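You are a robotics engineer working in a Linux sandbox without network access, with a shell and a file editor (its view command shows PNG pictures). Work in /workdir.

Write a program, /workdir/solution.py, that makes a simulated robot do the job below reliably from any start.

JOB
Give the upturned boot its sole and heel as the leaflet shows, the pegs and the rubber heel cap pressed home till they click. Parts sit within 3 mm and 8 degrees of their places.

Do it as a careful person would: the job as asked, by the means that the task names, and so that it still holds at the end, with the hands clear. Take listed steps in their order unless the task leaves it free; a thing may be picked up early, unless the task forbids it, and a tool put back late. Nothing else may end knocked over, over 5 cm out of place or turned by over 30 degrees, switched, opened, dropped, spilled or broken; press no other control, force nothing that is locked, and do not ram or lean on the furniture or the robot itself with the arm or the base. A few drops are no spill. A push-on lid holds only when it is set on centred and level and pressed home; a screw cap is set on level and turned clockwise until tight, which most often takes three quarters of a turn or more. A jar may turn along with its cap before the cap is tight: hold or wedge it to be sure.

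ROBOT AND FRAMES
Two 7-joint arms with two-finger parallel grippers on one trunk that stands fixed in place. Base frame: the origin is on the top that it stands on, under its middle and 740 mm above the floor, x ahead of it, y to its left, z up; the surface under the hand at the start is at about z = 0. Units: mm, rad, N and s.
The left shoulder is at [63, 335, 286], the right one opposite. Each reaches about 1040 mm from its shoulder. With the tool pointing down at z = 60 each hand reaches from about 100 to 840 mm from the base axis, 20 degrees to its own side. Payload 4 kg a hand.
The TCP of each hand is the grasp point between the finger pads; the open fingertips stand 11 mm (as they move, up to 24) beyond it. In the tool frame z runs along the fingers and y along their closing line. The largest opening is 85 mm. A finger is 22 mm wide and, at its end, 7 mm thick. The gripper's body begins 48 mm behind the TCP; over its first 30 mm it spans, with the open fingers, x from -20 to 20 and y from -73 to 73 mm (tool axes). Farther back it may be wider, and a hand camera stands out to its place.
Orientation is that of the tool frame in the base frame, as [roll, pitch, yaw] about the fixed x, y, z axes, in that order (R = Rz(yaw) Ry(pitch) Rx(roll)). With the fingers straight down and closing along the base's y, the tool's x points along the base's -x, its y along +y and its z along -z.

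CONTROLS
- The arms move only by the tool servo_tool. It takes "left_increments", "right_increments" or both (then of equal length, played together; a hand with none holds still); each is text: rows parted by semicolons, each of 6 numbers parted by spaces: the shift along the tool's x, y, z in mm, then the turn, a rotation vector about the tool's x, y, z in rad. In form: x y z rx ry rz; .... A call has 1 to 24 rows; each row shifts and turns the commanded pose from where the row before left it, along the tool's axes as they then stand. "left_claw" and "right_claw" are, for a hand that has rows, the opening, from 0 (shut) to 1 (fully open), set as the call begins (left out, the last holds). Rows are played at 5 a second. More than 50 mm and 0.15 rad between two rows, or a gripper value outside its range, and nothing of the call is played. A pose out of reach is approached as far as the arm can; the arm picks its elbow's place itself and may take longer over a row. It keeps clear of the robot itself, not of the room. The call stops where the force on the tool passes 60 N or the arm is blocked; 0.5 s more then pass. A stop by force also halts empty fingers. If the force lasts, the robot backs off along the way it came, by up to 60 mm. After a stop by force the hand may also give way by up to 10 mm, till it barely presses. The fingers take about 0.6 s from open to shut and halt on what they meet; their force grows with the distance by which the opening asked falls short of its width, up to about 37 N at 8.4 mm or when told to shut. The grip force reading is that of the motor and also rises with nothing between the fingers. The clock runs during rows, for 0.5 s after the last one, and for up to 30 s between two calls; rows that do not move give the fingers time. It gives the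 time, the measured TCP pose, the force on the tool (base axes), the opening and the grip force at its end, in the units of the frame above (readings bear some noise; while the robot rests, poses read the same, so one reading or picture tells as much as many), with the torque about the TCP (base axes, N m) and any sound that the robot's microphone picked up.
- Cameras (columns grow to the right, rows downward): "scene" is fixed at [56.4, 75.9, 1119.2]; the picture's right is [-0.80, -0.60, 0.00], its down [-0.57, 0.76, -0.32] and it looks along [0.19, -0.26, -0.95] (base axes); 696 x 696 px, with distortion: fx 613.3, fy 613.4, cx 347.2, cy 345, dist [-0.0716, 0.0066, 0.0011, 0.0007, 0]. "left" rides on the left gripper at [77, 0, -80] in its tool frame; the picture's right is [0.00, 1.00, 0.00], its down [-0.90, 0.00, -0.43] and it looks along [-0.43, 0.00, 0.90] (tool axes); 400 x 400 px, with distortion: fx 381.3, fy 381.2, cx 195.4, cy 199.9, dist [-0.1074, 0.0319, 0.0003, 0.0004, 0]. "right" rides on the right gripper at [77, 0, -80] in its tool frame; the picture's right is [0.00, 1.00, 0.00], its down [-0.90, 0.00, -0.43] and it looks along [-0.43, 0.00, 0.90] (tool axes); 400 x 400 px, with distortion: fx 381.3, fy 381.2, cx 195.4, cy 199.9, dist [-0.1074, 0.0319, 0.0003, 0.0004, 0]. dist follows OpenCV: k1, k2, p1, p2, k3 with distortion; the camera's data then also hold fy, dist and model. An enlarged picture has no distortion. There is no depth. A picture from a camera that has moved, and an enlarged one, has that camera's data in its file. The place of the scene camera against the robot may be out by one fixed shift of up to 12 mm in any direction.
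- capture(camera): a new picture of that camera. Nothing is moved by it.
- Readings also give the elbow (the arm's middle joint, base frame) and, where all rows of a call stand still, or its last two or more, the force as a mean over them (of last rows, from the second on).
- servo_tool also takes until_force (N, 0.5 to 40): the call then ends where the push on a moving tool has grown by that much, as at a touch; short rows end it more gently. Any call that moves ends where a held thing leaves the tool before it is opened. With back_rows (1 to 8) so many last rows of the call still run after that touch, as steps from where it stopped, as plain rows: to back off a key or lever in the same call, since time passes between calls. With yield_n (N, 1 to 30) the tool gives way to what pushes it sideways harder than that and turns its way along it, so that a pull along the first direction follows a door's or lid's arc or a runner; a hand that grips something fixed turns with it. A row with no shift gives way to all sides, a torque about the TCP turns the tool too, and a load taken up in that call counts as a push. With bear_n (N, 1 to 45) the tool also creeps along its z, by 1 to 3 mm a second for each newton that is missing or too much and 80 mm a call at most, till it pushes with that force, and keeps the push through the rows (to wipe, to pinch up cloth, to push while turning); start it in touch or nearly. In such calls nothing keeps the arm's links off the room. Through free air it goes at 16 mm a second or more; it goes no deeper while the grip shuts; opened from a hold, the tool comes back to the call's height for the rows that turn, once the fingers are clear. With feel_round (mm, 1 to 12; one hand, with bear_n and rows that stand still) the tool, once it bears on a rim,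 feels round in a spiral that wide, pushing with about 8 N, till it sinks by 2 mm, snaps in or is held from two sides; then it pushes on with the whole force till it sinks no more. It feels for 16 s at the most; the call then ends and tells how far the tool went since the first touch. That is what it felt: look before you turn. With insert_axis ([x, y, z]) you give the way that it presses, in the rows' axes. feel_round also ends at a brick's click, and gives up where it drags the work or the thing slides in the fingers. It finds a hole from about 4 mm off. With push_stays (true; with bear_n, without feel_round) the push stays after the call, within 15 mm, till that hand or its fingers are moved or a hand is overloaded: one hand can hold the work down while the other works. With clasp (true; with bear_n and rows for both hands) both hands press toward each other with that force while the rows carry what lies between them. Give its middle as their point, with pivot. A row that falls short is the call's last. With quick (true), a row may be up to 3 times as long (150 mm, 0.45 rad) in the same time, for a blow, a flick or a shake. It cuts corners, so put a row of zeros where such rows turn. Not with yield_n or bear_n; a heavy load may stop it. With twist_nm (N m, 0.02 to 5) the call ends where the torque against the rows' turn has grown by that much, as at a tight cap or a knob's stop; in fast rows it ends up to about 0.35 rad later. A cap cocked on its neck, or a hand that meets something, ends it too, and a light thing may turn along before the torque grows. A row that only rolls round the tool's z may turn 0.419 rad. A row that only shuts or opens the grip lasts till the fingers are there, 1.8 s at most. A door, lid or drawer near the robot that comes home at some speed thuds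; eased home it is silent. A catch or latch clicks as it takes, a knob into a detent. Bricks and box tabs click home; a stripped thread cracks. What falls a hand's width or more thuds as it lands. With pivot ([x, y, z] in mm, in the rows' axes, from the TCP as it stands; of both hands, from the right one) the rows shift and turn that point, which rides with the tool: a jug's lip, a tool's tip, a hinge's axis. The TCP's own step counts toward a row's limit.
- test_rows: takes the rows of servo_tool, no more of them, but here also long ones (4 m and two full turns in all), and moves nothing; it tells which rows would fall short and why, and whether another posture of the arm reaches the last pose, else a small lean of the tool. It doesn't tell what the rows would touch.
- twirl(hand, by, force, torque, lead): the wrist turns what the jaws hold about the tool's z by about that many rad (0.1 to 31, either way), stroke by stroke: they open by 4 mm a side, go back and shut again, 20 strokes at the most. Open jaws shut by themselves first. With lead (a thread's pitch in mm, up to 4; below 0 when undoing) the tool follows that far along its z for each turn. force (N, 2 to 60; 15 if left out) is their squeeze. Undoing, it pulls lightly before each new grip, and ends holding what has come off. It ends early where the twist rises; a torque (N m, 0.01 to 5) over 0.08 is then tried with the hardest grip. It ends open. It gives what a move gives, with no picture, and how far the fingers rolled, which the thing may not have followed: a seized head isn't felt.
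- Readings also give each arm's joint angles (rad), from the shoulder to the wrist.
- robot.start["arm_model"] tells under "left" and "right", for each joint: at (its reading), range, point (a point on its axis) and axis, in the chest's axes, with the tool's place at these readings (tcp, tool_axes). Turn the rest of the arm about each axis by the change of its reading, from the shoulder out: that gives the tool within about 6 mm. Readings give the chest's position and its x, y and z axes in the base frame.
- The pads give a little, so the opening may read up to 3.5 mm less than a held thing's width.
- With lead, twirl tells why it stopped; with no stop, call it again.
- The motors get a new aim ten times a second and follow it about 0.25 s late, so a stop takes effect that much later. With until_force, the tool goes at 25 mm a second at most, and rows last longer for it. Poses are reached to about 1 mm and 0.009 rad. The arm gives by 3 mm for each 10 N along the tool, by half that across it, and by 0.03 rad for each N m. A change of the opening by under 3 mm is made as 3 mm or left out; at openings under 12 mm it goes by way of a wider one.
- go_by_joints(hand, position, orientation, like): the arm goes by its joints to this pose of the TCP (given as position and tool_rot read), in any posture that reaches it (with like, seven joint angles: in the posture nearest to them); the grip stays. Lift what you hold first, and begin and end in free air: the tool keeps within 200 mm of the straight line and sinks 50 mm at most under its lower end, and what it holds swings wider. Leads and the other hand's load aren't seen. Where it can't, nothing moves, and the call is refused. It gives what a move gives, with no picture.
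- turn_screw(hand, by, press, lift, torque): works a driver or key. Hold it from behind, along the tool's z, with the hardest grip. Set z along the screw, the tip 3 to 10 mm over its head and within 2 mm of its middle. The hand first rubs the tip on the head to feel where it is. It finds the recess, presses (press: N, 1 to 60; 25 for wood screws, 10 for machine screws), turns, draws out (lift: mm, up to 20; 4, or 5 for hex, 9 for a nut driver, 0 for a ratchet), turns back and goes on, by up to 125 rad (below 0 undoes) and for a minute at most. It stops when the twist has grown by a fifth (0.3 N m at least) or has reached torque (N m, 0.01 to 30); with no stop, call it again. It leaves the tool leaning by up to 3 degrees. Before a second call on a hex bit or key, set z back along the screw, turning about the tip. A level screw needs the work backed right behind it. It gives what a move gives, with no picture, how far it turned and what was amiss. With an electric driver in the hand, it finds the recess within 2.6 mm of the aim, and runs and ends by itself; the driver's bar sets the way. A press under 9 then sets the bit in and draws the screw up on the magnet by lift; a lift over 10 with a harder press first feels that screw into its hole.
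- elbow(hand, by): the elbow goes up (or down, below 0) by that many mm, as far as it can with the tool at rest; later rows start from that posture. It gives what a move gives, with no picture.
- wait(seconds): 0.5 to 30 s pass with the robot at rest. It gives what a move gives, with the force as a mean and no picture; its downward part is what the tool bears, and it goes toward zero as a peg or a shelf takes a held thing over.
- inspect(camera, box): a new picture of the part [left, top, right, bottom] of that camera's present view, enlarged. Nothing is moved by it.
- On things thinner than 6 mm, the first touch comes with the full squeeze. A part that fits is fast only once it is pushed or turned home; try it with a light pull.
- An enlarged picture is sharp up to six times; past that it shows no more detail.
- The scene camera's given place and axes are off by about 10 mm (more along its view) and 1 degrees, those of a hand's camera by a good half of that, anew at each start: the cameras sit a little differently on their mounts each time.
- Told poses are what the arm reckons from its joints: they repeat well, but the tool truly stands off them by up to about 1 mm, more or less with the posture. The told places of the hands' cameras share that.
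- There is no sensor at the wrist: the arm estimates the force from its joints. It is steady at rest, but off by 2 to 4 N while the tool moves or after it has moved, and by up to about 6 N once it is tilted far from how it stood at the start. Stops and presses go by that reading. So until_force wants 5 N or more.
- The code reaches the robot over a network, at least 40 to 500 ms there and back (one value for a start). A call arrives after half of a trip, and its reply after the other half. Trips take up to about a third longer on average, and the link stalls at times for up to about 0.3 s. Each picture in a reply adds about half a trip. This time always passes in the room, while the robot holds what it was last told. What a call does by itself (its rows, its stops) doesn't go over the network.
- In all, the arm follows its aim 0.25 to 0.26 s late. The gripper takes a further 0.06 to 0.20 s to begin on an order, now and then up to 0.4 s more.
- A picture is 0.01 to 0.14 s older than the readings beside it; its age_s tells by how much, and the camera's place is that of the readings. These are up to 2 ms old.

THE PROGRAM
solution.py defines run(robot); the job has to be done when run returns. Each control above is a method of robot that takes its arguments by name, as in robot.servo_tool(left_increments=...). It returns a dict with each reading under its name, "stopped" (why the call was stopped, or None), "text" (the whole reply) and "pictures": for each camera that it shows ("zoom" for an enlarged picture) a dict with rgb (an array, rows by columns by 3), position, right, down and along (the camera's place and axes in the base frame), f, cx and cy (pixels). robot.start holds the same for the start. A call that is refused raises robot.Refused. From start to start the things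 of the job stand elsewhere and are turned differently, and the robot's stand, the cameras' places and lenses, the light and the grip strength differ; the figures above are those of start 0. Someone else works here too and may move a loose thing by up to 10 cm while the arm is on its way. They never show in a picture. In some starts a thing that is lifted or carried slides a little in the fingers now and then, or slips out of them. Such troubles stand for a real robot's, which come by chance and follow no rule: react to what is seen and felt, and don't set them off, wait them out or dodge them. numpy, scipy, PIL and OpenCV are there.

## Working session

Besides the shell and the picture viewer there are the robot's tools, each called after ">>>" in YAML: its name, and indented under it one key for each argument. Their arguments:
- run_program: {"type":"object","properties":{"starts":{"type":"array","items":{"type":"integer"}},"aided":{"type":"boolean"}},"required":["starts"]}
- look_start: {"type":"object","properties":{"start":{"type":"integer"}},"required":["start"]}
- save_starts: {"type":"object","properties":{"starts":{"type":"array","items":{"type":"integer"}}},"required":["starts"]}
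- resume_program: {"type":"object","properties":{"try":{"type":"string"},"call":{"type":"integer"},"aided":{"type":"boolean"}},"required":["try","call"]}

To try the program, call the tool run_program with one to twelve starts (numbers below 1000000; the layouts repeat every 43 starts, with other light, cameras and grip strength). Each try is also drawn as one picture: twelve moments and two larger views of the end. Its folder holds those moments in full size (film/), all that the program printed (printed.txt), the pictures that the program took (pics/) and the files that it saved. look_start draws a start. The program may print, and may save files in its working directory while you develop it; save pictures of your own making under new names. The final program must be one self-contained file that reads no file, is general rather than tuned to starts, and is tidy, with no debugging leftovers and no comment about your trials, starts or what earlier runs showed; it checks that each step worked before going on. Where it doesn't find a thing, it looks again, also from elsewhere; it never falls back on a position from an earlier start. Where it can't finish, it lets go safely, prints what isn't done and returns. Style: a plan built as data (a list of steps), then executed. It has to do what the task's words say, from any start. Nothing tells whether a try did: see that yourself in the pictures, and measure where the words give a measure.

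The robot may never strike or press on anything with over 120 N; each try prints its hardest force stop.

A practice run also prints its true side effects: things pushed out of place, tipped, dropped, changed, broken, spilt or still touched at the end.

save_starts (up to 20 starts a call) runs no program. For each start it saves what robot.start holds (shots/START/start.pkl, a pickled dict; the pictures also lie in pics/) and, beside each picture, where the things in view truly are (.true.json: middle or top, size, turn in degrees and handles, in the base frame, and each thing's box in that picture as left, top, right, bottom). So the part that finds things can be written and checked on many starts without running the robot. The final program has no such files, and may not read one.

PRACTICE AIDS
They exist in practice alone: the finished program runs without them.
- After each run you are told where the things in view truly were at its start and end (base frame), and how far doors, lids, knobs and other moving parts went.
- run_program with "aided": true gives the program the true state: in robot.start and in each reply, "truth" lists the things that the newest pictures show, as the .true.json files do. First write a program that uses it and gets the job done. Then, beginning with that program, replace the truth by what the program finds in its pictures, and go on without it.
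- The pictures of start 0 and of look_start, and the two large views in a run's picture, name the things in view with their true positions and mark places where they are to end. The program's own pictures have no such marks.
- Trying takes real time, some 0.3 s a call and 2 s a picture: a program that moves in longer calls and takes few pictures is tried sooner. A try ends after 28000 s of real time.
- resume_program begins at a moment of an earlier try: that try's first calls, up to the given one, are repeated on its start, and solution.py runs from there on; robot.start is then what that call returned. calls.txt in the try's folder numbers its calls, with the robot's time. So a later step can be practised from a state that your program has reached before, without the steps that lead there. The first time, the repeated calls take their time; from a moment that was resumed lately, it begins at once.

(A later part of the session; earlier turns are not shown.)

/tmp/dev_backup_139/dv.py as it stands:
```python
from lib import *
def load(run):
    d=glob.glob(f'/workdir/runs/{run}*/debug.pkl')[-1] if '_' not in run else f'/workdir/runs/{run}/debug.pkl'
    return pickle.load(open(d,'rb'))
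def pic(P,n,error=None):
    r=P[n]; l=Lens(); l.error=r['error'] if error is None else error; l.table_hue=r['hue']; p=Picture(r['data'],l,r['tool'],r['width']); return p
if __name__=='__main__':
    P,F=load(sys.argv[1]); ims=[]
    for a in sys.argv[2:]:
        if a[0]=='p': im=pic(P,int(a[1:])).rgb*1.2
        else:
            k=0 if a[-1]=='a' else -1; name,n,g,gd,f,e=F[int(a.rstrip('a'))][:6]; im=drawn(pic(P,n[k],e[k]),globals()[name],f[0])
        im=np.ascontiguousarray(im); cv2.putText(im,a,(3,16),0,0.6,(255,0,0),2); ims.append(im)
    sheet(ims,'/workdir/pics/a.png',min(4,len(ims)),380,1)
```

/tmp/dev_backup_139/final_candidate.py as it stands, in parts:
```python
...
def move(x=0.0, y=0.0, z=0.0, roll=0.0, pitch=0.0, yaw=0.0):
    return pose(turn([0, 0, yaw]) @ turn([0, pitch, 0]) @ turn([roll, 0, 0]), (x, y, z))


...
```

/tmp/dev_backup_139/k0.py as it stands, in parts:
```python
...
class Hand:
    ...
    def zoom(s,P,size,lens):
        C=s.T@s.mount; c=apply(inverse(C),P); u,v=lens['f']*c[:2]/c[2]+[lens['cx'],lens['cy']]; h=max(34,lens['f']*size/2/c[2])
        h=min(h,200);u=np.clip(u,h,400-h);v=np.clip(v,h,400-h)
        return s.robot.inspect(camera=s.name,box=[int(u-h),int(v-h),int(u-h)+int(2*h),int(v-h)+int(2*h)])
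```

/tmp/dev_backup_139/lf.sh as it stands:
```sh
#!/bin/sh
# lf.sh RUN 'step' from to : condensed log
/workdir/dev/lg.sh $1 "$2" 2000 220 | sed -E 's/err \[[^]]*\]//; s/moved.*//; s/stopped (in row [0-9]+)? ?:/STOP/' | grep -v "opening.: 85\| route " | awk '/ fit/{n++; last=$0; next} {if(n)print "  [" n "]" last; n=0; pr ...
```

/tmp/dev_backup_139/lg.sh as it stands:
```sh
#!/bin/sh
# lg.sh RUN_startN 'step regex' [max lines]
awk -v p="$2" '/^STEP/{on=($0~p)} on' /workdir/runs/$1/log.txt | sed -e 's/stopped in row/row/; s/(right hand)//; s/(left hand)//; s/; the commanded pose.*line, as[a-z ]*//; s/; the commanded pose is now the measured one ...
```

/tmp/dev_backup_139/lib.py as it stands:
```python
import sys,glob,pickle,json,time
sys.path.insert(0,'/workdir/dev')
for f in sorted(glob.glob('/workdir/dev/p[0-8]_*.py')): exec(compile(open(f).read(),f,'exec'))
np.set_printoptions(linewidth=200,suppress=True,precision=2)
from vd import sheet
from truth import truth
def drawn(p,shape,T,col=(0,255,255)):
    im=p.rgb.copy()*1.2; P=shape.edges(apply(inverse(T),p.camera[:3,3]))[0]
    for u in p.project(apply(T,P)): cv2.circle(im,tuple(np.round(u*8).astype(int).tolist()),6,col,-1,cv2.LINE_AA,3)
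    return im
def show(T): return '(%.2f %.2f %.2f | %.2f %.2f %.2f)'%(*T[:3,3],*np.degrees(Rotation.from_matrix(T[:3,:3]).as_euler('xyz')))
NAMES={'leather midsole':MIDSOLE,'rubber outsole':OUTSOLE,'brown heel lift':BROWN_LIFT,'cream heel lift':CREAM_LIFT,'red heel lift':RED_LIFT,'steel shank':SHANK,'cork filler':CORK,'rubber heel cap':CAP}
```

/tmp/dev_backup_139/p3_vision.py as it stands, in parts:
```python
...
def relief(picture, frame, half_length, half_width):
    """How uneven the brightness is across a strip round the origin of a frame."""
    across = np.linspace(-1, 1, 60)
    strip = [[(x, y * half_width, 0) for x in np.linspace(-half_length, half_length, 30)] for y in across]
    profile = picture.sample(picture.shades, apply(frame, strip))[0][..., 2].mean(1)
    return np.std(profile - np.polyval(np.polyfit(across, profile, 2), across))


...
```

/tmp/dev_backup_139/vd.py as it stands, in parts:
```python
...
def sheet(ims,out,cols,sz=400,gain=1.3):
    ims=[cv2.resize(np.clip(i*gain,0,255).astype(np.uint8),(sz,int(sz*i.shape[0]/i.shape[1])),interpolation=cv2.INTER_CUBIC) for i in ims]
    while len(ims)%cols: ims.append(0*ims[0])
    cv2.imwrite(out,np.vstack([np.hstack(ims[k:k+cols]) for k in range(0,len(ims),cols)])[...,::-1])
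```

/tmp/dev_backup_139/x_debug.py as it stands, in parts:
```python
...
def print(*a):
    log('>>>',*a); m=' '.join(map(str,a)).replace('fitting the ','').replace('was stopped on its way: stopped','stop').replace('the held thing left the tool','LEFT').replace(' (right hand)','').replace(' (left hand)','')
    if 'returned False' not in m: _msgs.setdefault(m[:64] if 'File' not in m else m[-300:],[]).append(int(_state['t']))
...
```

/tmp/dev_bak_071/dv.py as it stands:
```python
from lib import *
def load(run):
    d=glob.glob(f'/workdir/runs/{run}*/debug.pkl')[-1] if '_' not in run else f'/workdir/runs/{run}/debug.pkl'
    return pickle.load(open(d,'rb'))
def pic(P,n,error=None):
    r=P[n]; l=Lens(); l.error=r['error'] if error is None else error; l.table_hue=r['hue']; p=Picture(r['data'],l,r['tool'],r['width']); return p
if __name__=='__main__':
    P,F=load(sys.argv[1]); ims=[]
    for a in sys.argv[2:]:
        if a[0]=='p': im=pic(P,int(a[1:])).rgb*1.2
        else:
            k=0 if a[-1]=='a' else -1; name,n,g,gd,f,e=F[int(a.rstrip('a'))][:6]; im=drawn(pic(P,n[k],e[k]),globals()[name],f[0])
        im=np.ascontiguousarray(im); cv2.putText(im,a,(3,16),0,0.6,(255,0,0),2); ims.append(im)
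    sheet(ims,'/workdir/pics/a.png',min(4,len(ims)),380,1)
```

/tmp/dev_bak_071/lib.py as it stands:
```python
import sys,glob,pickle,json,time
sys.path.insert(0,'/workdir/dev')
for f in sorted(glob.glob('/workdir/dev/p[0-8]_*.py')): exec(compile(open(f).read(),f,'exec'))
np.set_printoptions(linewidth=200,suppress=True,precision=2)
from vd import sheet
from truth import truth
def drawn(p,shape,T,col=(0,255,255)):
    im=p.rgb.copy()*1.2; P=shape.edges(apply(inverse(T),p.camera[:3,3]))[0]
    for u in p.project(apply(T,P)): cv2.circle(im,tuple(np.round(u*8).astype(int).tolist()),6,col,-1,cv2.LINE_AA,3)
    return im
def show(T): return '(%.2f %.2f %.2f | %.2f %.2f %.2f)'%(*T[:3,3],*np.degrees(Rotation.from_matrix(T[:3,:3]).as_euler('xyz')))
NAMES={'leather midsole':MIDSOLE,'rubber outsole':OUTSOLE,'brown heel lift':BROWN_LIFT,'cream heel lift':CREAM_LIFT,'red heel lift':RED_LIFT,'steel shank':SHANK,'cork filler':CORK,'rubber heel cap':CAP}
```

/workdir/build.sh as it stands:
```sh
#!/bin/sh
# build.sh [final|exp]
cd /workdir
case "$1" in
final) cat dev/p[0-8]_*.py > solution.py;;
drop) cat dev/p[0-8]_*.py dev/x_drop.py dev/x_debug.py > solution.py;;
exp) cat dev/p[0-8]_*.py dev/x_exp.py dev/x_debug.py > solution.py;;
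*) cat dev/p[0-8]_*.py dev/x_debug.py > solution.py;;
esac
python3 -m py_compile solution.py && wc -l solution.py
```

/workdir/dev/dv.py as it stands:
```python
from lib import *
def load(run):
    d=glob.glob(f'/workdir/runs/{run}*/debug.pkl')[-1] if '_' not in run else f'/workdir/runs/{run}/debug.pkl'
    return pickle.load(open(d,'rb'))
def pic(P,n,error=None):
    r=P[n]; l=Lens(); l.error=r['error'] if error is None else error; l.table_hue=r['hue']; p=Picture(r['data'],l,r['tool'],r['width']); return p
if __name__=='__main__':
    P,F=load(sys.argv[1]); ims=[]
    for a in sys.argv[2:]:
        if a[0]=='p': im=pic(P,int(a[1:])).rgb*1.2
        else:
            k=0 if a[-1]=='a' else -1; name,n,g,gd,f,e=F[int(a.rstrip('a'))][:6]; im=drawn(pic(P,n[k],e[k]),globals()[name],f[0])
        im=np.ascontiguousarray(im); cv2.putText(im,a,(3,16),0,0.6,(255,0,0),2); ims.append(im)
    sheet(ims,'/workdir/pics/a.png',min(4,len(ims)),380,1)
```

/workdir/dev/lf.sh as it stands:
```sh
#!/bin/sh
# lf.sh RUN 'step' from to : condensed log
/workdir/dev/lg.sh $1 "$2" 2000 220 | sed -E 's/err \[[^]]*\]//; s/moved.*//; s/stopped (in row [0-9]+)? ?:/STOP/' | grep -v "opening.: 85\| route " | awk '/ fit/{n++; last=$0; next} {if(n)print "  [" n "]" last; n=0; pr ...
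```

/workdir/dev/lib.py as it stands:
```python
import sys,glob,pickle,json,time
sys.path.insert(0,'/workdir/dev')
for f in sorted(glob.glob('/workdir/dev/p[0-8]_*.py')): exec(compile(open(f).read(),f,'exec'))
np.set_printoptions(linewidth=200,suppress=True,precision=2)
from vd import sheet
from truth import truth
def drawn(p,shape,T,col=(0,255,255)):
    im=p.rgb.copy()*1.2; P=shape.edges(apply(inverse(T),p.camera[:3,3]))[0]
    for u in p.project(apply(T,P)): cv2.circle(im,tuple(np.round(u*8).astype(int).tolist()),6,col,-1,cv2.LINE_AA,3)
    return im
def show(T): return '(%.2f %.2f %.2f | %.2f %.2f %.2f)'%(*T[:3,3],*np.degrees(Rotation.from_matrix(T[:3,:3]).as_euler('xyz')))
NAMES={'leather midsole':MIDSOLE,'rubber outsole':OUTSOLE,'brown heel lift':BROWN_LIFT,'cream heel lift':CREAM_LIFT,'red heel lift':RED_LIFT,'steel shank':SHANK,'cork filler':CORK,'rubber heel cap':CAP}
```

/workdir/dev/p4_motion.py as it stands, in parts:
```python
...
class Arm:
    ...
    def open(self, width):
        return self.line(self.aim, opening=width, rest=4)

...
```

```bash
cd /workdir/dev; cat > /tmp/v8.py <<'EOF'
from dv import *
ims=[]
for run in ('141_start301','141_start289','141_start297'):
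    P,F=load(run)
    for nm in ('SHANK','CORK'):
        S=[x for x in F if x[0]==nm and x[4][2]>0.7 and P[x[1][-1]]['data']['f']>500]
        x=S[-1]; p=pic(P,x[1][-1],x[5][-1])
        if nm=='SHANK': print(run,relief(p,x[4][0]@move(z=2.5),15,4.3))
        im=np.ascontiguousarray(p.rgb*1.2); cv2.putText(im,run+nm,(3,16),0,0.6,(255,0,0),2); ims.append(im)
sheet(ims,'/workdir/pics/a.png',3,380,1)
EOF
PYTHONPATH=.:$PYTHONPATH python3 /tmp/v8.py; cd ..; dev/lf.sh 141_start289 'leather midsole' 1 200 | cut -c1-210 | grep -v "fit[0-9]" | head -70
```

```text
141_start301 0.20653348293155832
141_start289 0.12594057878989107
141_start297 0.12317388025997149
STEP leather midsole call 175
 l reach t408 #176 [340. 343.6 193. ] w85.3/0 F[-0. 0. -2.] 
 grip left (24.00 -0.86 18.39 | -178.17 0.00 0.00) pitch 0 cost 2.0 side 1 cpu 0.6
 r reach t413 #179 [ 446.4 -226.2 400. ] w51.2/0 F[-0. 1. 0.] 
 l line t415 #180 [340. 343.6 193. ] w61.1/0 F[-0. 0. -3.] o61.2 
 l reach t422 #181 [359.1 414. 73. ] w61.1/0 F[-1. 1. 1.] 
 l line t424 #183 [355. 412. 53.] w61.1/0 F[-0. 0. 0.] u15 
 l line t428 #184 [349.9 409.8 25.6] w61.5/0 F[-1. 0. 4.] u8 
 l line t430 #185 [349.9 409.8 25.6] w52.5/22 F[2. 0. 5.] o32.2 
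 l line t432 #186 [349.9 409.8 70.6] w52.5/22 F[ 0. 0. -0.] 
 l reach t438 #189 [316.2 101.8 205.7] w52.5/21 F[ 1. 1. -1.] 
 l line t440 #191 [315.7 102. 188.4] w52.5/22 F[-0. -1. 0.] u10 
 l line t442 #192 [315.7 102. 178.4] w52.5/21 F[-0. -0. -0.] u8 row 7 : FORCE
 l line t444 #194 [317.9 103.1 187.8] w52.5/22 F[-1. 0. -1.] u20 
 l line t446 #195 [317.9 103.1 177.8] w52.5/22 F[0. 0. 5.] u8 
>>> leather midsole: the pegs did not find the holes
 l line t450 #198 [317.9 103.1 212.8] w52.5/22 F[ 0. 0. -1.] u15 
 l reach t453 #200 [316.1 105.9 201.7] w52.5/22 F[ 0. 1. -1.] 
 l line t455 #202 [314.6 106.2 184.2] w52.5/22 F[-1. 0. -1.] u20 
 l line t458 #203 [314.6 106.2 174.2] w52.5/22 F[-0. -1. 0.] u8 row 7 : FORCE
 l line t459 #205 [317.3 106.7 182.3] w52.5/22 F[ 0. 1. -1.] u20 
 l line t462 #206 [317.3 106.7 172.3] w52.5/22 F[0. 0. 2.] u8 row 7 : FORCE
>>> leather midsole: the pegs did not find the holes
 l line t466 #209 [317.3 106.7 210. ] w52.5/22 F[ 0. 1. -1.] u15 
>>> leather midsole: set_down
 l reach t473 #213 [460. 120. 80.7] w52.1/22 F[-0. 1. 1.] 
 l line t477 #214 [460. 120. 20.7] w51.7/22 F[ 0. -0. 0.] u7 
 l line t478 #215 [460. 120. 20.7] w61.5/0 F[ 0. -1. -0.] o61.2 
 l line t480 #216 [460. 120. 88.2] w61.5/0 F[-1. -1. -1.] 
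>>> leather midsole: attempt returned False
 r reach t482 #217 [ 460. -329.7 400. ] w51.2/0 F[ 0. 1. -2.] 
 l reach t484 #218 [445.6 81.4 191.1] w61.5/0 F[ 0. 0. -1.] 
 grip left (14.00 0.02 19.64 | 180.00 0.00 0.00) pitch 0 cost 0.0 side 1 cpu 0.1
 l line t489 #222 [445.6 81.4 191.1] w59.2/0 F[ 0. 0. -2.] o59.0 
 l reach t491 #223 [459.4 122.8 66.5] w59.2/0 F[-0. -1. -0.] 
 l line t493 #225 [459.9 123.6 45.5] w59.2/0 F[0. 0. 0.] u15 
 l line t496 #226 [459.8 124.5 21.6] w59.2/0 F[-0. 0. -0.] u8 
 l line t497 #227 [459.8 124.5 21.6] w50.8/22 F[-1. -0. 0.] o30.0 
 l line t499 #228 [459.8 124.5 66.6] w50.8/22 F[-1. -1. -1.] 
 l reach t505 #232 [316.6 111.6 210.9] w50.8/22 F[-1. -1. 0.] 
 l line t507 #234 [316.5 111.9 193.7] w50.8/22 F[-0. -0. 0.] u10 
 l line t509 #235 [316.5 111.9 183.7] w50.8/22 F[-0. 0. 1.] u8 row 7 : FORCE
 l line t511 #237 [316. 116.1 191.9] w50.8/22 F[-0. 0. -0.] u20 
 l line t513 #238 [316. 116.1 181.9] w50.8/21 F[-0. 1. -0.] u8 
 depth 6.9
>>> leather midsole: probe [-0.7 1.2]
 l line t516 #240 [315.4 116.4 166.2] w50.8/21 F[2. 0. 1.] u8 
 l line t518 #241 [315.4 116.4 166.2] w60.1/0 F[ 0. 1. -1.] o59.8 
 l line t520 #242 [315.4 116.4 211.2] w60.1/0 F[-1. -0. -1.] 
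```

View /workdir/pics/a.png

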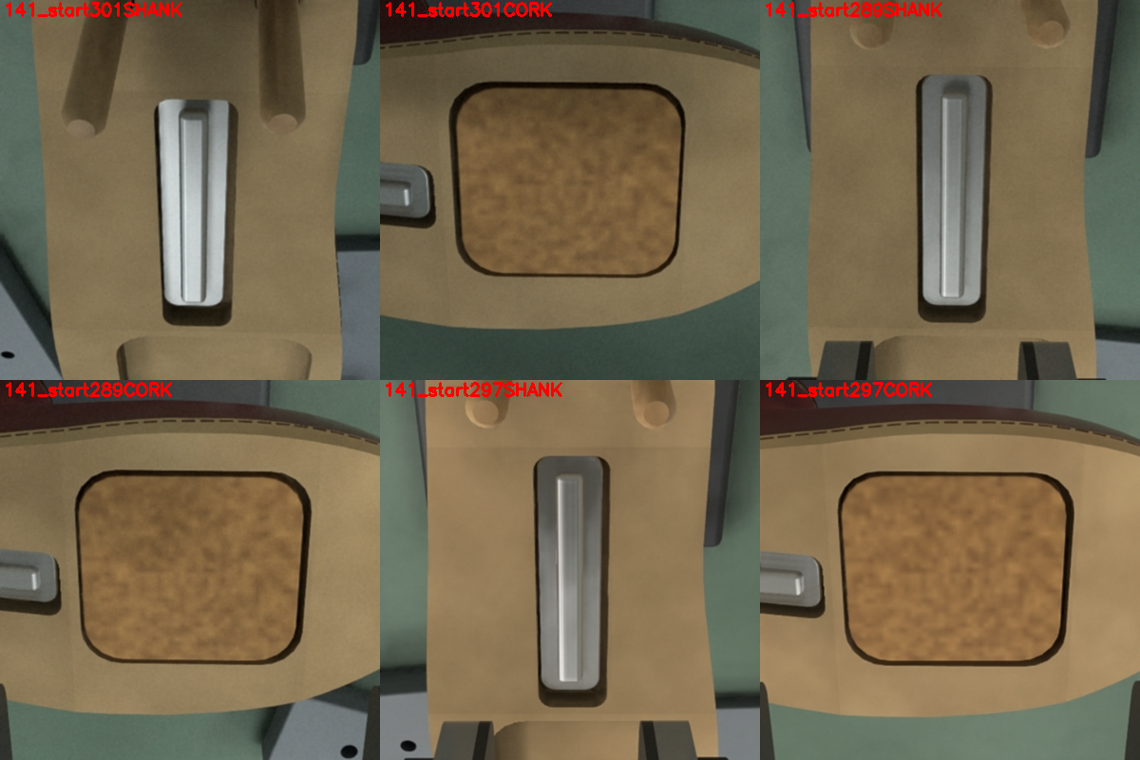

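View /workdir/runs/141_start301/film.png

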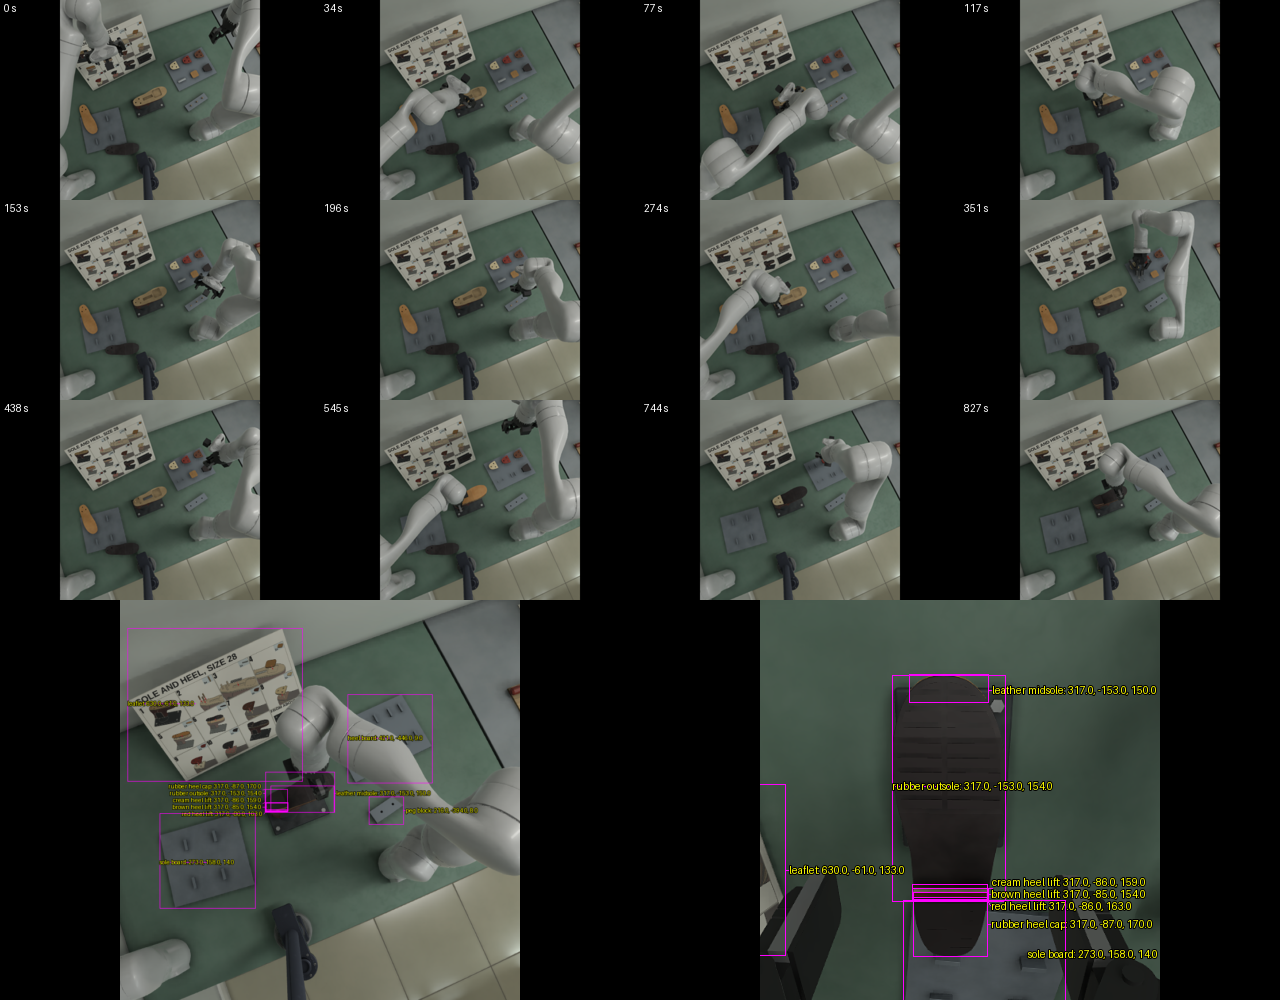

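```bash
cd /workdir; ./build.sh final; cp solution.py dev/final_candidate2.py; grep -n -i -E "debug|trial|start [0-9]|earlier|practice|truth|open\(['\"]|pickle|todo" solution.py; sed -n 1,30p solution.py
```

```text
2069 solution.py
446:    about, frame, earlier = move(*shape.middle), guess, pictures[:-1]
447:    slack = [0.12] + [0.4 if picture.lens is pictures[-1].lens else 1.5 for picture in earlier for _ in range(3)]
458:                                 + [across * (source == index)[:, None] for index in range(len(earlier))])
472:               np.minimum(np.abs(miss), 0.4)[source == len(earlier)].mean())
"""Gives the upturned boot its pegs, shank, filler, soles, heel lifts and heel cap.

The hands' cameras find each part by its colour and outline and measure its pose by its edges. Each part is measured
where it lies, again in the fingers, and once more on the boot. Lengths are in mm, poses are 4 x 4 matrices.
"""
from collections import Counter, namedtuple
from itertools import chain, cycle, islice, product

import cv2
import numpy as np
from scipy.interpolate import CubicSpline
from scipy.linalg import block_diag
from scipy.ndimage import gaussian_filter1d
from scipy.optimize import least_squares
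from scipy.spatial.transform import Rotation


# ---------------------------------------------------------------------------------------------------------- geometry

UP = np.array([0.0, 0.0, 1.0])
DEGREE = np.pi / 180


def first(choice):
    return choice[0]


def length(vectors):
    return np.linalg.norm(vectors, axis=-1)
```

>>> run_program:
  starts: [302,303,304,305,306,307,309,310,311,312,313,314]

```text
start 302: the program ran to its end; ended at 841 s after 401 calls; force stops 0; side effects: none; picture: runs/142_start302/film.png
truly, at the start (base frame, mm): leather midsole middle [169.0, 267.0, 5.0], turned 91.0 degrees; rubber outsole middle [159.0, 77.0, 12.0], turned -169.0 degrees; brown heel lift middle [436.0, -297.0, 19.0], turned -91.0 degrees; cream heel lift middle [438.0, -128.0, 19.0], turned -91.0 degrees; red heel lift middle [437.0, -213.0, 19.0], turned -91.0 degrees; steel shank middle [338.0, -128.0, 19.0], turned -91.0 degrees; cork filler middle [337.0, -213.0, 19.0], turned -91.0 degrees; beech peg middle [202.0, -35.0, 21.0], turned -76.0 degrees; beech peg middle [212.0, -74.0, 21.0], turned -76.0 degrees; beech peg middle [221.0, -113.0, 21.0], turned -76.0 degrees; rubber heel cap middle [336.0, -297.0, 21.0], turned -91.0 degrees; leaflet middle [559.0, 231.0, 133.0], turned -88.0 degrees
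truly, at the end (base frame, mm): leather midsole middle [268.0, 97.0, 150.0], turned -90.0 degrees; rubber outsole middle [267.0, 97.0, 154.0], turned -90.0 degrees; brown heel lift middle [266.0, 164.0, 154.0], turned -90.0 degrees; cream heel lift middle [267.0, 164.0, 159.0], turned -90.0 degrees; red heel lift middle [267.0, 163.0, 163.0], turned -90.0 degrees; beech peg middle [255.0, 154.0, 152.0], turned -103.0 degrees; beech peg middle [279.0, 154.0, 152.0], turned -45.0 degrees; beech peg middle [267.0, 176.0, 152.0], turned -52.0 degrees; rubber heel cap middle [267.0, 163.0, 170.0], turned -90.0 degrees; peg block middle [211.0, -74.0, 8.0], turned -76.0 degrees; leaflet middle [559.0, 231.0, 133.0], turned -88.0 degrees; heel board middle [382.0, -213.0, 9.0], turned -91.0 degrees; sole board middle [327.0, 367.0, 14.0], turned -90.0 degrees
rubber outsole: it yields, and has to be taken by its middle
rubber outsole: the right arm has no free way
rubber outsole: it yields, and has to be taken by its middle
The sole and the heel are fitted.

start 303: the program ran to its end; ended at 746 s after 360 calls; force stops 0; side effects: none; picture: runs/142_start303/film.png
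truly, at the start (base frame, mm): leather midsole middle [176.0, 141.0, 10.0], turned -127.0 degrees; rubber outsole middle [415.0, -115.0, 6.0], turned -104.0 degrees; brown heel lift middle [469.0, -479.0, 19.0], turned -81.0 degrees; cream heel lift middle [443.0, -312.0, 19.0], turned -81.0 degrees; red heel lift middle [456.0, -396.0, 19.0], turned -81.0 degrees; steel shank middle [345.0, -328.0, 19.0], turned -81.0 degrees; cork filler middle [358.0, -412.0, 19.0], turned -81.0 degrees; beech peg middle [219.0, -342.0, 21.0], turned -74.0 degrees; beech peg middle [230.0, -381.0, 21.0], turned -74.0 degrees; beech peg middle [242.0, -419.0, 21.0], turned -74.0 degrees; rubber heel cap middle [371.0, -496.0, 21.0], turned -81.0 degrees; leaflet middle [647.0, -154.0, 133.0], turned -89.0 degrees; sole board middle [314.0, 136.0, 14.0], turned -92.0 degrees; heel board middle [402.0, -405.0, 9.0], turned -81.0 degrees
truly, at the end (base frame, mm): leather midsole middle [318.0, -153.0, 150.0], turned -90.0 degrees; rubber outsole middle [318.0, -153.0, 154.0], turned -90.0 degrees; brown heel lift middle [317.0, -85.0, 154.0], turned -91.0 degrees; cream heel lift middle [316.0, -86.0, 159.0], turned -91.0 degrees; red heel lift middle [317.0, -86.0, 163.0], turned -91.0 degrees; cork filler middle [321.0, -192.0, 150.0], turned -89.0 degrees; beech peg middle [317.0, -74.0, 152.0], turned -78.0 degrees; beech peg middle [329.0, -96.0, 152.0], turned -31.0 degrees; beech peg middle [305.0, -96.0, 152.0], turned 1.0 degrees; rubber heel cap middle [317.0, -87.0, 170.0], turned -90.0 degrees; peg block middle [230.0, -380.0, 8.0], turned -74.0 degrees; heel board middle [402.0, -405.0, 9.0], turned -81.0 degrees; leaflet middle [647.0, -154.0, 133.0], turned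 -89.0 degrees; sole board middle [314.0, 136.0, 14.0], turned -92.0 degrees
leather midsole: the fingers met something on their way down
rubber outsole: it yields, and has to be taken by its middle
The sole and the heel are fitted.

start 304: the program ran to its end; ended at 637 s after 330 calls; force stops 0; side effects: none; picture: runs/142_start304/film.png
truly, at the start (base frame, mm): leather midsole middle [426.0, 357.0, 13.0], turned -117.0 degrees; rubber outsole middle [205.0, 264.0, 9.0], turned -58.0 degrees; brown heel lift middle [412.0, -361.0, 19.0], turned -92.0 degrees; cream heel lift middle [418.0, -191.0, 19.0], turned -92.0 degrees; red heel lift middle [415.0, -277.0, 19.0], turned -92.0 degrees; steel shank middle [319.0, -189.0, 19.0], turned -92.0 degrees; cork filler middle [315.0, -274.0, 19.0], turned -92.0 degrees; beech peg middle [189.0, -225.0, 21.0], turned -118.0 degrees; beech peg middle [170.0, -261.0, 21.0], turned -118.0 degrees; beech peg middle [152.0, -296.0, 21.0], turned -118.0 degrees; rubber heel cap middle [312.0, -358.0, 21.0], turned -92.0 degrees; leaflet middle [591.0, -38.0, 133.0], turned -92.0 degrees; heel board middle [360.0, -275.0, 9.0], turned -92.0 degrees; peg block middle [170.0, -261.0, 8.0], turned -118.0 degrees
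truly, at the end (base frame, mm): leather midsole middle [268.0, -4.0, 150.0], turned -90.0 degrees; rubber outsole middle [268.0, -3.0, 154.0], turned -90.0 degrees; brown heel lift middle [267.0, 65.0, 154.0], turned -90.0 degrees; cream heel lift middle [267.0, 64.0, 159.0], turned -90.0 degrees; red heel lift middle [266.0, 64.0, 163.0], turned -90.0 degrees; beech peg middle [279.0, 54.0, 152.0], turned -106.0 degrees; rubber heel cap middle [267.0, 63.0, 170.0], turned -90.0 degrees; peg block middle [172.0, -262.0, 8.0], turned -117.0 degrees; leaflet middle [591.0, -38.0, 133.0], turned -92.0 degrees; heel board middle [360.0, -275.0, 9.0], turned -92.0 degrees; sole board middle [353.0, 270.0, 14.0], turned -96.0 degrees
rubber outsole: it yields, and has to be taken by its middle
The sole and the heel are fitted.

start 305: the program ran to its end; ended at 679 s after 376 calls; force stops 0; side effects: none; picture: runs/142_start305/film.png
truly, at the start (base frame, mm): leather midsole middle [236.0, 293.0, 8.0], turned 1.0 degrees; rubber outsole middle [409.0, 46.0, 13.0], turned -3.0 degrees; brown heel lift middle [449.0, -350.0, 19.0], turned -91.0 degrees; cream heel lift middle [452.0, -180.0, 19.0], turned -91.0 degrees; red heel lift middle [451.0, -266.0, 19.0], turned -91.0 degrees; steel shank middle [353.0, -179.0, 19.0], turned -91.0 degrees; cork filler middle [351.0, -264.0, 19.0], turned -91.0 degrees; beech peg middle [156.0, -71.0, 21.0], turned -113.0 degrees; rubber heel cap middle [349.0, -349.0, 21.0], turned -91.0 degrees; leaflet middle [648.0, 66.0, 133.0], turned -90.0 degrees; heel board middle [396.0, -265.0, 9.0], turned -91.0 degrees
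truly, at the end (base frame, mm): leather midsole middle [318.0, 47.0, 150.0], turned -90.0 degrees; rubber outsole middle [318.0, 47.0, 154.0], turned -90.0 degrees; brown heel lift middle [316.0, 115.0, 154.0], turned -90.0 degrees; cream heel lift middle [317.0, 114.0, 159.0], turned -90.0 degrees; red heel lift middle [317.0, 114.0, 163.0], turned -90.0 degrees; beech peg middle [305.0, 104.0, 152.0], turned -120.0 degrees; beech peg middle [329.0, 104.0, 152.0], turned -150.0 degrees; beech peg middle [317.0, 126.0, 152.0], turned -74.0 degrees; rubber heel cap middle [317.0, 113.0, 170.0], turned -90.0 degrees; peg block middle [140.0, -108.0, 8.0], turned -113.0 degrees; leaflet middle [648.0, 66.0, 133.0], turned -90.0 degrees; sole board middle [365.0, 288.0, 14.0], turned -88.0 degrees; heel board middle [396.0, -266.0, 9.0], turned -91.0 degrees
rubber outsole: it yields, and has to be taken by its middle
brown heel lift: the right arm was stopped on its way: stopped (right hand): the held thing left the tool; the commanded pose is now the measured one
brown heel lift: the fingers met something on their way down
The sole and the heel are fitted.

start 306: the program ran to its end; ended at 657 s after 324 calls; force stops 0; side effects: none; picture: runs/142_start306/film.png
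truly, at the start (base frame, mm): leather midsole middle [386.0, 126.0, 23.0], turned -84.0 degrees; rubber outsole middle [165.0, 120.0, 9.0], turned 109.0 degrees; brown heel lift middle [485.0, -513.0, 19.0], turned -89.0 degrees; cream heel lift middle [482.0, -343.0, 19.0], turned -89.0 degrees; red heel lift middle [483.0, -428.0, 19.0], turned -89.0 degrees; steel shank middle [383.0, -346.0, 19.0], turned -89.0 degrees; cork filler middle [384.0, -431.0, 19.0], turned -89.0 degrees; beech peg middle [158.0, -220.0, 21.0], turned -59.0 degrees; beech peg middle [179.0, -254.0, 21.0], turned -59.0 degrees; beech peg middle [200.0, -288.0, 21.0], turned -59.0 degrees; rubber heel cap middle [385.0, -515.0, 21.0], turned -89.0 degrees; leaflet middle [582.0, -39.0, 133.0], turned -85.0 degrees; heel board middle [429.0, -430.0, 9.0], turned -89.0 degrees; sole board middle [312.0, 142.0, 14.0], turned -90.0 degrees
truly, at the end (base frame, mm): leather midsole middle [318.0, -154.0, 150.0], turned -90.0 degrees; rubber outsole middle [317.0, -153.0, 154.0], turned -90.0 degrees; brown heel lift middle [317.0, -86.0, 154.0], turned -90.0 degrees; cream heel lift middle [316.0, -86.0, 159.0], turned -89.0 degrees; red heel lift middle [317.0, -86.0, 163.0], turned -90.0 degrees; beech peg middle [329.0, -96.0, 152.0], turned -60.0 degrees; beech peg middle [317.0, -74.0, 152.0], turned -75.0 degrees; beech peg middle [305.0, -96.0, 152.0], turned -60.0 degrees; rubber heel cap middle [317.0, -87.0, 170.0], turned -89.0 degrees; peg block middle [179.0, -254.0, 8.0], turned -59.0 degrees; leaflet middle [582.0, -39.0, 133.0], turned -85.0 degrees; heel board middle [429.0, -430.0, 9.0], turned -89.0 degrees; sole board middle [307.0, 139.0, 14.0], turned -90.0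 degrees
rubber outsole: it yields, and has to be taken by its middle
The sole and the heel are fitted.

start 307: the program ran to its end; ended at 750 s after 365 calls; force stops 0; side effects: none; picture: runs/142_start307/film.png
truly, at the start (base frame, mm): leather midsole middle [217.0, 366.0, 16.0], turned -177.0 degrees; rubber outsole middle [148.0, 162.0, 6.0], turned -38.0 degrees; brown heel lift middle [443.0, -331.0, 19.0], turned -88.0 degrees; cream heel lift middle [438.0, -161.0, 19.0], turned -88.0 degrees; red heel lift middle [441.0, -246.0, 19.0], turned -88.0 degrees; steel shank middle [339.0, -165.0, 19.0], turned -88.0 degrees; cork filler middle [341.0, -250.0, 19.0], turned -88.0 degrees; beech peg middle [202.0, -117.0, 21.0], turned -73.0 degrees; beech peg middle [214.0, -156.0, 21.0], turned -73.0 degrees; beech peg middle [226.0, -194.0, 21.0], turned -73.0 degrees; rubber heel cap middle [343.0, -334.0, 21.0], turned -88.0 degrees; heel board middle [386.0, -249.0, 9.0], turned -88.0 degrees; leaflet middle [636.0, 45.0, 133.0], turned -94.0 degrees; peg block middle [214.0, -156.0, 8.0], turned -73.0 degrees
truly, at the end (base frame, mm): leather midsole middle [318.0, -3.0, 150.0], turned -90.0 degrees; rubber outsole middle [318.0, -3.0, 154.0], turned -90.0 degrees; brown heel lift middle [317.0, 65.0, 154.0], turned -90.0 degrees; cream heel lift middle [317.0, 64.0, 159.0], turned -90.0 degrees; red heel lift middle [317.0, 64.0, 163.0], turned -90.0 degrees; beech peg middle [329.0, 54.0, 152.0], turned -45.0 degrees; rubber heel cap middle [317.0, 63.0, 170.0], turned -90.0 degrees; peg block middle [214.0, -155.0, 8.0], turned -73.0 degrees; heel board middle [386.0, -249.0, 9.0], turned -88.0 degrees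; leaflet middle [636.0, 45.0, 133.0], turned -94.0 degrees; sole board middle [286.0, 307.0, 14.0], turned -82.0 degrees
leather midsole: the pegs did not find the holes
rubber outsole: it yields, and has to be taken by its middle
The sole and the heel are fitted.

start 309: the program ran to its end; ended at 975 s after 411 calls; force stops 0; side effects: none; picture: runs/142_start309/film.png
truly, at the start (base frame, mm): leather midsole middle [457.0, 17.0, 5.0], turned -106.0 degrees; rubber outsole middle [141.0, 207.0, 18.0], turned 11.0 degrees; brown heel lift middle [453.0, -408.0, 19.0], turned -95.0 degrees; cream heel lift middle [469.0, -239.0, 19.0], turned -95.0 degrees; red heel lift middle [461.0, -324.0, 19.0], turned -95.0 degrees; steel shank middle [370.0, -231.0, 19.0], turned -95.0 degrees; cork filler middle [362.0, -316.0, 19.0], turned -95.0 degrees; rubber heel cap middle [353.0, -400.0, 21.0], turned -95.0 degrees; leaflet middle [645.0, 13.0, 133.0], turned -92.0 degrees; heel board middle [407.0, -320.0, 9.0], turned -95.0 degrees
truly, at the end (base frame, mm): leather midsole middle [318.0, -3.0, 150.0], turned -90.0 degrees; rubber outsole middle [317.0, -4.0, 154.0], turned -90.0 degrees; brown heel lift middle [317.0, 65.0, 154.0], turned -89.0 degrees; cream heel lift middle [316.0, 64.0, 159.0], turned -90.0 degrees; red heel lift middle [317.0, 64.0, 163.0], turned -90.0 degrees; beech peg middle [329.0, 54.0, 152.0], turned -60.0 degrees; rubber heel cap middle [317.0, 63.0, 170.0], turned -90.0 degrees; peg block middle [133.0, -150.0, 8.0], turned -91.0 degrees; leaflet middle [645.0, 13.0, 133.0], turned -92.0 degrees; heel board middle [407.0, -320.0, 9.0], turned -95.0 degrees; sole board middle [254.0, 282.0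, 14.0], turned -91.0 degrees
rubber outsole: it was not found
The sole and the heel are fitted.

start 310: the program ran to its end; ended at 572 s after 318 calls; force stops 0; side effects: none; picture: runs/142_start310/film.png
truly, at the start (base frame, mm): leather midsole middle [403.0, 426.0, 25.0], turned -105.0 degrees; rubber outsole middle [210.0, 483.0, 9.0], turned -23.0 degrees; brown heel lift middle [477.0, -171.0, 19.0], turned -84.0 degrees; cream heel lift middle [461.0, -2.0, 19.0], turned -84.0 degrees; red heel lift middle [469.0, -87.0, 19.0], turned -84.0 degrees; steel shank middle [362.0, -13.0, 19.0], turned -84.0 degrees; cork filler middle [370.0, -97.0, 19.0], turned -84.0 degrees; beech peg middle [133.0, -7.0, 21.0], turned -53.0 degrees; beech peg middle [157.0, -39.0, 21.0], turned -53.0 degrees; beech peg middle [181.0, -71.0, 21.0], turned -53.0 degrees; rubber heel cap middle [378.0, -182.0, 21.0], turned -84.0 degrees; leaflet middle [646.0, 187.0, 133.0], turned -89.0 degrees; heel board middle [415.0, -93.0, 9.0], turned -84.0 degrees; sole board middle [349.0, 441.0, 14.0], turned -105.0 degrees
truly, at the end (base frame, mm): leather midsole middle [318.0, 147.0, 150.0], turned -90.0 degrees; rubber outsole middle [318.0, 147.0, 154.0], turned -90.0 degrees; brown heel lift middle [316.0, 215.0, 154.0], turned -90.0 degrees; cream heel lift middle [317.0, 214.0, 159.0], turned -90.0 degrees; red heel lift middle [318.0, 214.0, 163.0], turned -90.0 degrees; beech peg middle [305.0, 204.0, 152.0], turned -75.0 degrees; beech peg middle [329.0, 204.0, 152.0], turned -75.0 degrees; beech peg middle [317.0, 226.0, 152.0], turned -45.0 degrees; rubber heel cap middle [317.0, 213.0, 170.0], turned -90.0 degrees; peg block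 middle [157.0, -39.0, 8.0], turned -53.0 degrees; heel board middle [415.0, -93.0, 9.0], turned -84.0 degrees; leaflet middle [646.0, 187.0, 133.0], turned -89.0 degrees; sole board middle [349.0, 441.0, 14.0], turned -105.0 degrees
rubber outsole: it yields, and has to be taken by its middle
The sole and the heel are fitted.

start 311: the program ran to its end; ended at 651 s after 327 calls; force stops 0; side effects: none; picture: runs/142_start311/film.png
truly, at the start (base frame, mm): leather midsole middle [298.0, 253.0, 5.0], turned -6.0 degrees; rubber outsole middle [216.0, 486.0, 15.0], turned -94.0 degrees; brown heel lift middle [429.0, -189.0, 19.0], turned -84.0 degrees; cream heel lift middle [411.0, -21.0, 19.0], turned -84.0 degrees; red heel lift middle [420.0, -106.0, 19.0], turned -84.0 degrees; steel shank middle [312.0, -33.0, 19.0], turned -84.0 degrees; cork filler middle [321.0, -117.0, 19.0], turned -84.0 degrees; beech peg middle [141.0, 20.0, 21.0], turned -112.0 degrees; beech peg middle [126.0, -17.0, 21.0], turned -112.0 degrees; beech peg middle [111.0, -54.0, 21.0], turned -112.0 degrees; rubber heel cap middle [330.0, -201.0, 21.0], turned -84.0 degrees; leaflet middle [589.0, 158.0, 133.0], turned -90.0 degrees; heel board middle [366.0, -112.0, 9.0], turned -84.0 degrees
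truly, at the end (base frame, mm): leather midsole middle [268.0, 96.0, 150.0], turned -90.0 degrees; rubber outsole middle [268.0, 96.0, 154.0], turned -90.0 degrees; brown heel lift middle [267.0, 165.0, 154.0], turned -90.0 degrees; cream heel lift middle [267.0, 165.0, 159.0], turned -90.0 degrees; red heel lift middle [267.0, 164.0, 163.0], turned -90.0 degrees; beech peg middle [255.0, 154.0, 152.0], turned -120.0 degrees; beech peg middle [279.0, 154.0, 152.0], turned -150.0 degrees; beech peg middle [267.0, 176.0, 152.0], turned -90.0 degrees; rubber heel cap middle [267.0, 163.0, 170.0], turned -90.0 degrees; peg block middle [126.0, -17.0, 8.0], turned -112.0 degrees; heel board middle [366.0, -112.0, 9.0], turned -84.0 degrees; leaflet middle [589.0, 158.0, 133.0], turned -90.0 degrees; sole board middle [250.0, 405.0, 14.0], turned -95.0 degrees
The sole and the heel are fitted.

start 312: the program ran to its end; ended at 703 s after 344 calls; force stops 0; side effects: none; picture: runs/142_start312/film.png
truly, at the start (base frame, mm): leather midsole middle [295.0, 413.0, 15.0], turned -80.0 degrees; rubber outsole middle [315.0, 176.0, 18.0], turned 94.0 degrees; brown heel lift middle [402.0, -287.0, 19.0], turned -88.0 degrees; cream heel lift middle [395.0, -118.0, 19.0], turned -88.0 degrees; red heel lift middle [399.0, -203.0, 19.0], turned -88.0 degrees; steel shank middle [296.0, -123.0, 19.0], turned -88.0 degrees; cork filler middle [299.0, -208.0, 19.0], turned -88.0 degrees; rubber heel cap middle [303.0, -293.0, 21.0], turned -88.0 degrees; leaflet middle [567.0, 85.0, 133.0], turned -90.0 degrees; heel board middle [344.0, -206.0, 9.0], turned -88.0 degrees
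truly, at the end (base frame, mm): leather midsole middle [268.0, 46.0, 150.0], turned -90.0 degrees; rubber outsole middle [268.0, 47.0, 154.0], turned -90.0 degrees; brown heel lift middle [267.0, 115.0, 154.0], turned -90.0 degrees; cream heel lift middle [267.0, 115.0, 159.0], turned -90.0 degrees; red heel lift middle [267.0, 114.0, 163.0], turned -90.0 degrees; beech peg middle [255.0, 104.0, 152.0], turned -135.0 degrees; beech peg middle [279.0, 104.0, 152.0], turned -154.0 degrees; beech peg middle [267.0, 126.0, 152.0], turned -75.0 degrees; rubber heel cap middle [267.0, 113.0, 170.0], turned -90.0 degrees; leaflet middle [567.0, 85.0, 133.0], turned -90.0 degrees; heel board middle [344.0, -206.0, 9.0], turned -88.0 degrees; peg block middle [86.0, -163.0, 8.0], turned -117.0 degrees; sole board middle [247.0, 342.0, 14.0], turned -80.0 degrees
rubber outsole: it yields, and has to be taken by its middle
red heel lift: the right arm was stopped on its way: stopped (right hand): the held thing left the tool; the commanded pose is now the measured one
The sole and the heel are fitted.

start 313: the program ran to its end; ended at 834 s after 451 calls; force stops 0; side effects: none; picture: runs/142_start313/film.png
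truly, at the start (base frame, mm): leather midsole middle [259.0, 388.0, 15.0], turned -167.0 degrees; rubber outsole middle [236.0, 231.0, 24.0], turned 121.0 degrees; brown heel lift middle [459.0, -329.0, 19.0], turned -88.0 degrees; cream heel lift middle [454.0, -159.0, 19.0], turned -88.0 degrees; red heel lift middle [457.0, -245.0, 19.0], turned -88.0 degrees; steel shank middle [355.0, -163.0, 19.0], turned -88.0 degrees; cork filler middle [357.0, -248.0, 19.0], turned -88.0 degrees; rubber heel cap middle [359.0, -333.0, 21.0], turned -88.0 degrees; heel board middle [402.0, -247.0, 9.0], turned -88.0 degrees; leaflet middle [633.0, 100.0, 133.0], turned -89.0 degrees
truly, at the end (base frame, mm): leather midsole middle [317.0, 46.0, 150.0], turned -90.0 degrees; rubber outsole middle [317.0, 46.0, 154.0], turned -90.0 degrees; brown heel lift middle [317.0, 115.0, 154.0], turned -90.0 degrees; cream heel lift middle [317.0, 115.0, 159.0], turned -89.0 degrees; red heel lift middle [317.0, 114.0, 163.0], turned -89.0 degrees; beech peg middle [329.0, 104.0, 152.0], turned -150.0 degrees; rubber heel cap middle [317.0, 113.0, 170.0], turned -90.0 degrees; peg block middle [149.0, -80.0, 8.0], turned -122.0 degrees; leaflet middle [633.0, 100.0, 133.0], turned -89.0 degrees; heel board middle [402.0, -247.0, 9.0], turned -88.0 degrees; sole board middle [289.0, 318.0, 14.0], turned -80.0 degrees
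cork filler: the right arm was stopped on its way: stopped (right hand): the held thing left the tool; the commanded pose is now the measured one
cork filler: the fingers met something on their way down
rubber outsole: the right hand was stopped on its way: stopped in row 5 (right hand): the held thing left the tool; the commanded pose is now the measured one
rubber outsole: it yields, and has to be taken by its middle
rubber outsole: the right hand was stopped on its way: stopped in row 6 (right hand): the held thing left the tool; the commanded pose is now the measured one
rubber outsole: the fingers met something on their way down
The sole and the heel are fitted.

start 314: the program ran to its end; ended at 778 s after 336 calls; force stops 0; side effects: none; picture: runs/142_start314/film.png
truly, at the start (base frame, mm): leather midsole middle [143.0, 114.0, 7.0], turned 12.0 degrees; rubber outsole middle [370.0, 113.0, 14.0], turned 51.0 degrees; brown heel lift middle [411.0, -382.0, 19.0], turned -86.0 degrees; cream heel lift middle [399.0, -212.0, 19.0], turned -86.0 degrees; red heel lift middle [405.0, -298.0, 19.0], turned -86.0 degrees; steel shank middle [300.0, -220.0, 19.0], turned -86.0 degrees; cork filler middle [306.0, -305.0, 19.0], turned -86.0 degrees; rubber heel cap middle [311.0, -390.0, 21.0], turned -86.0 degrees; leaflet middle [591.0, 88.0, 133.0], turned -90.0 degrees; heel board middle [351.0, -302.0, 9.0], turned -86.0 degrees
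truly, at the end (base frame, mm): leather midsole middle [268.0, -3.0, 150.0], turned -90.0 degrees; rubber outsole middle [268.0, -4.0, 154.0], turned -90.0 degrees; brown heel lift middle [266.0, 65.0, 154.0], turned -90.0 degrees; cream heel lift middle [267.0, 65.0, 159.0], turned -90.0 degrees; red heel lift middle [267.0, 65.0, 163.0], turned -90.0 degrees; beech peg middle [255.0, 54.0, 152.0], turned -76.0 degrees; beech peg middle [279.0, 54.0, 152.0], turned -120.0 degrees; beech peg middle [267.0, 76.0, 152.0], turned 120.0 degrees; rubber heel cap middle [267.0, 63.0, 170.0], turned -90.0 degrees; peg block middle [88.0, -196.0, 8.0], turned -73.0 degrees; heel board middle [351.0, -302.0, 9.0], turned -86.0 degrees; leaflet middle [591.0, 88.0, 133.0], turned -90.0 degrees; sole board middle [327.0, 267.0, 14.0], turned -90.0 degrees
rubber outsole: it yields, and has to be taken by its middle
The sole and the heel are fitted.
```

```bash
cd /workdir; cat > /tmp/hid.py <<'EOF'
import sys,glob,json,re,numpy as np,cv2
from PIL import Image
sys.path.insert(0,'/workdir/dev')
from lib import sheet
mid=eval(sys.argv[2]); ims=[]
for s,(x,y) in mid.items():
    for name,t in (('shank',(x-0.5,y+13,146)),('cork',(x+3,y-39,151))):
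        best=None
        for f in sorted(glob.glob(f'/workdir/runs/{sys.argv[1]}_start{s}/pics/*zoom.json'),key=lambda f:int(f.split('/')[-1].split('_')[0])):
            d=json.load(open(f)); v=np.array(t)-d['position']; z=v@d['along']
            if z<=0: continue
            im=Image.open(f[:-4]+'png'); w=im.size[0]
            u=np.array([v@d['right'],v@d['down']])/z*d['f']+[d['cx'],d['cy']]
            if np.linalg.norm(u-w/2)*z/d['f']<9 and 60<w*z/d['f']<105 and z<215: best=f
        im=np.ascontiguousarray(np.array(Image.open(best[:-4]+'png').convert('RGB'))/255*1.2) if best else np.zeros((400,400,3))
        cv2.putText(im,f'{s} {name} {best and best.split("/")[-1][:3]}',(3,26),0,0.9,(1,0,0),2); ims.append(np.clip(im,0,1)*255)
ims=[cv2.resize(np.uint8(i),(220,220),interpolation=cv2.INTER_AREA) for i in ims]
while len(ims)%6: ims.append(np.zeros_like(ims[0]))
Image.fromarray(np.vstack([np.hstack(ims[i:i+6]) for i in range(0,len(ims),6)])).save('/workdir/pics/hidden.png')
EOF
python3 /tmp/hid.py 142 "{302:(267,97),303:(317,-153),304:(267,-3),305:(317,47),306:(317,-153),307:(317,-3),309:(317,-3),310:(317,147),311:(267,97),312:(267,47),313:(317,47),314:(267,-3)}"
```

```text
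(no output)
```

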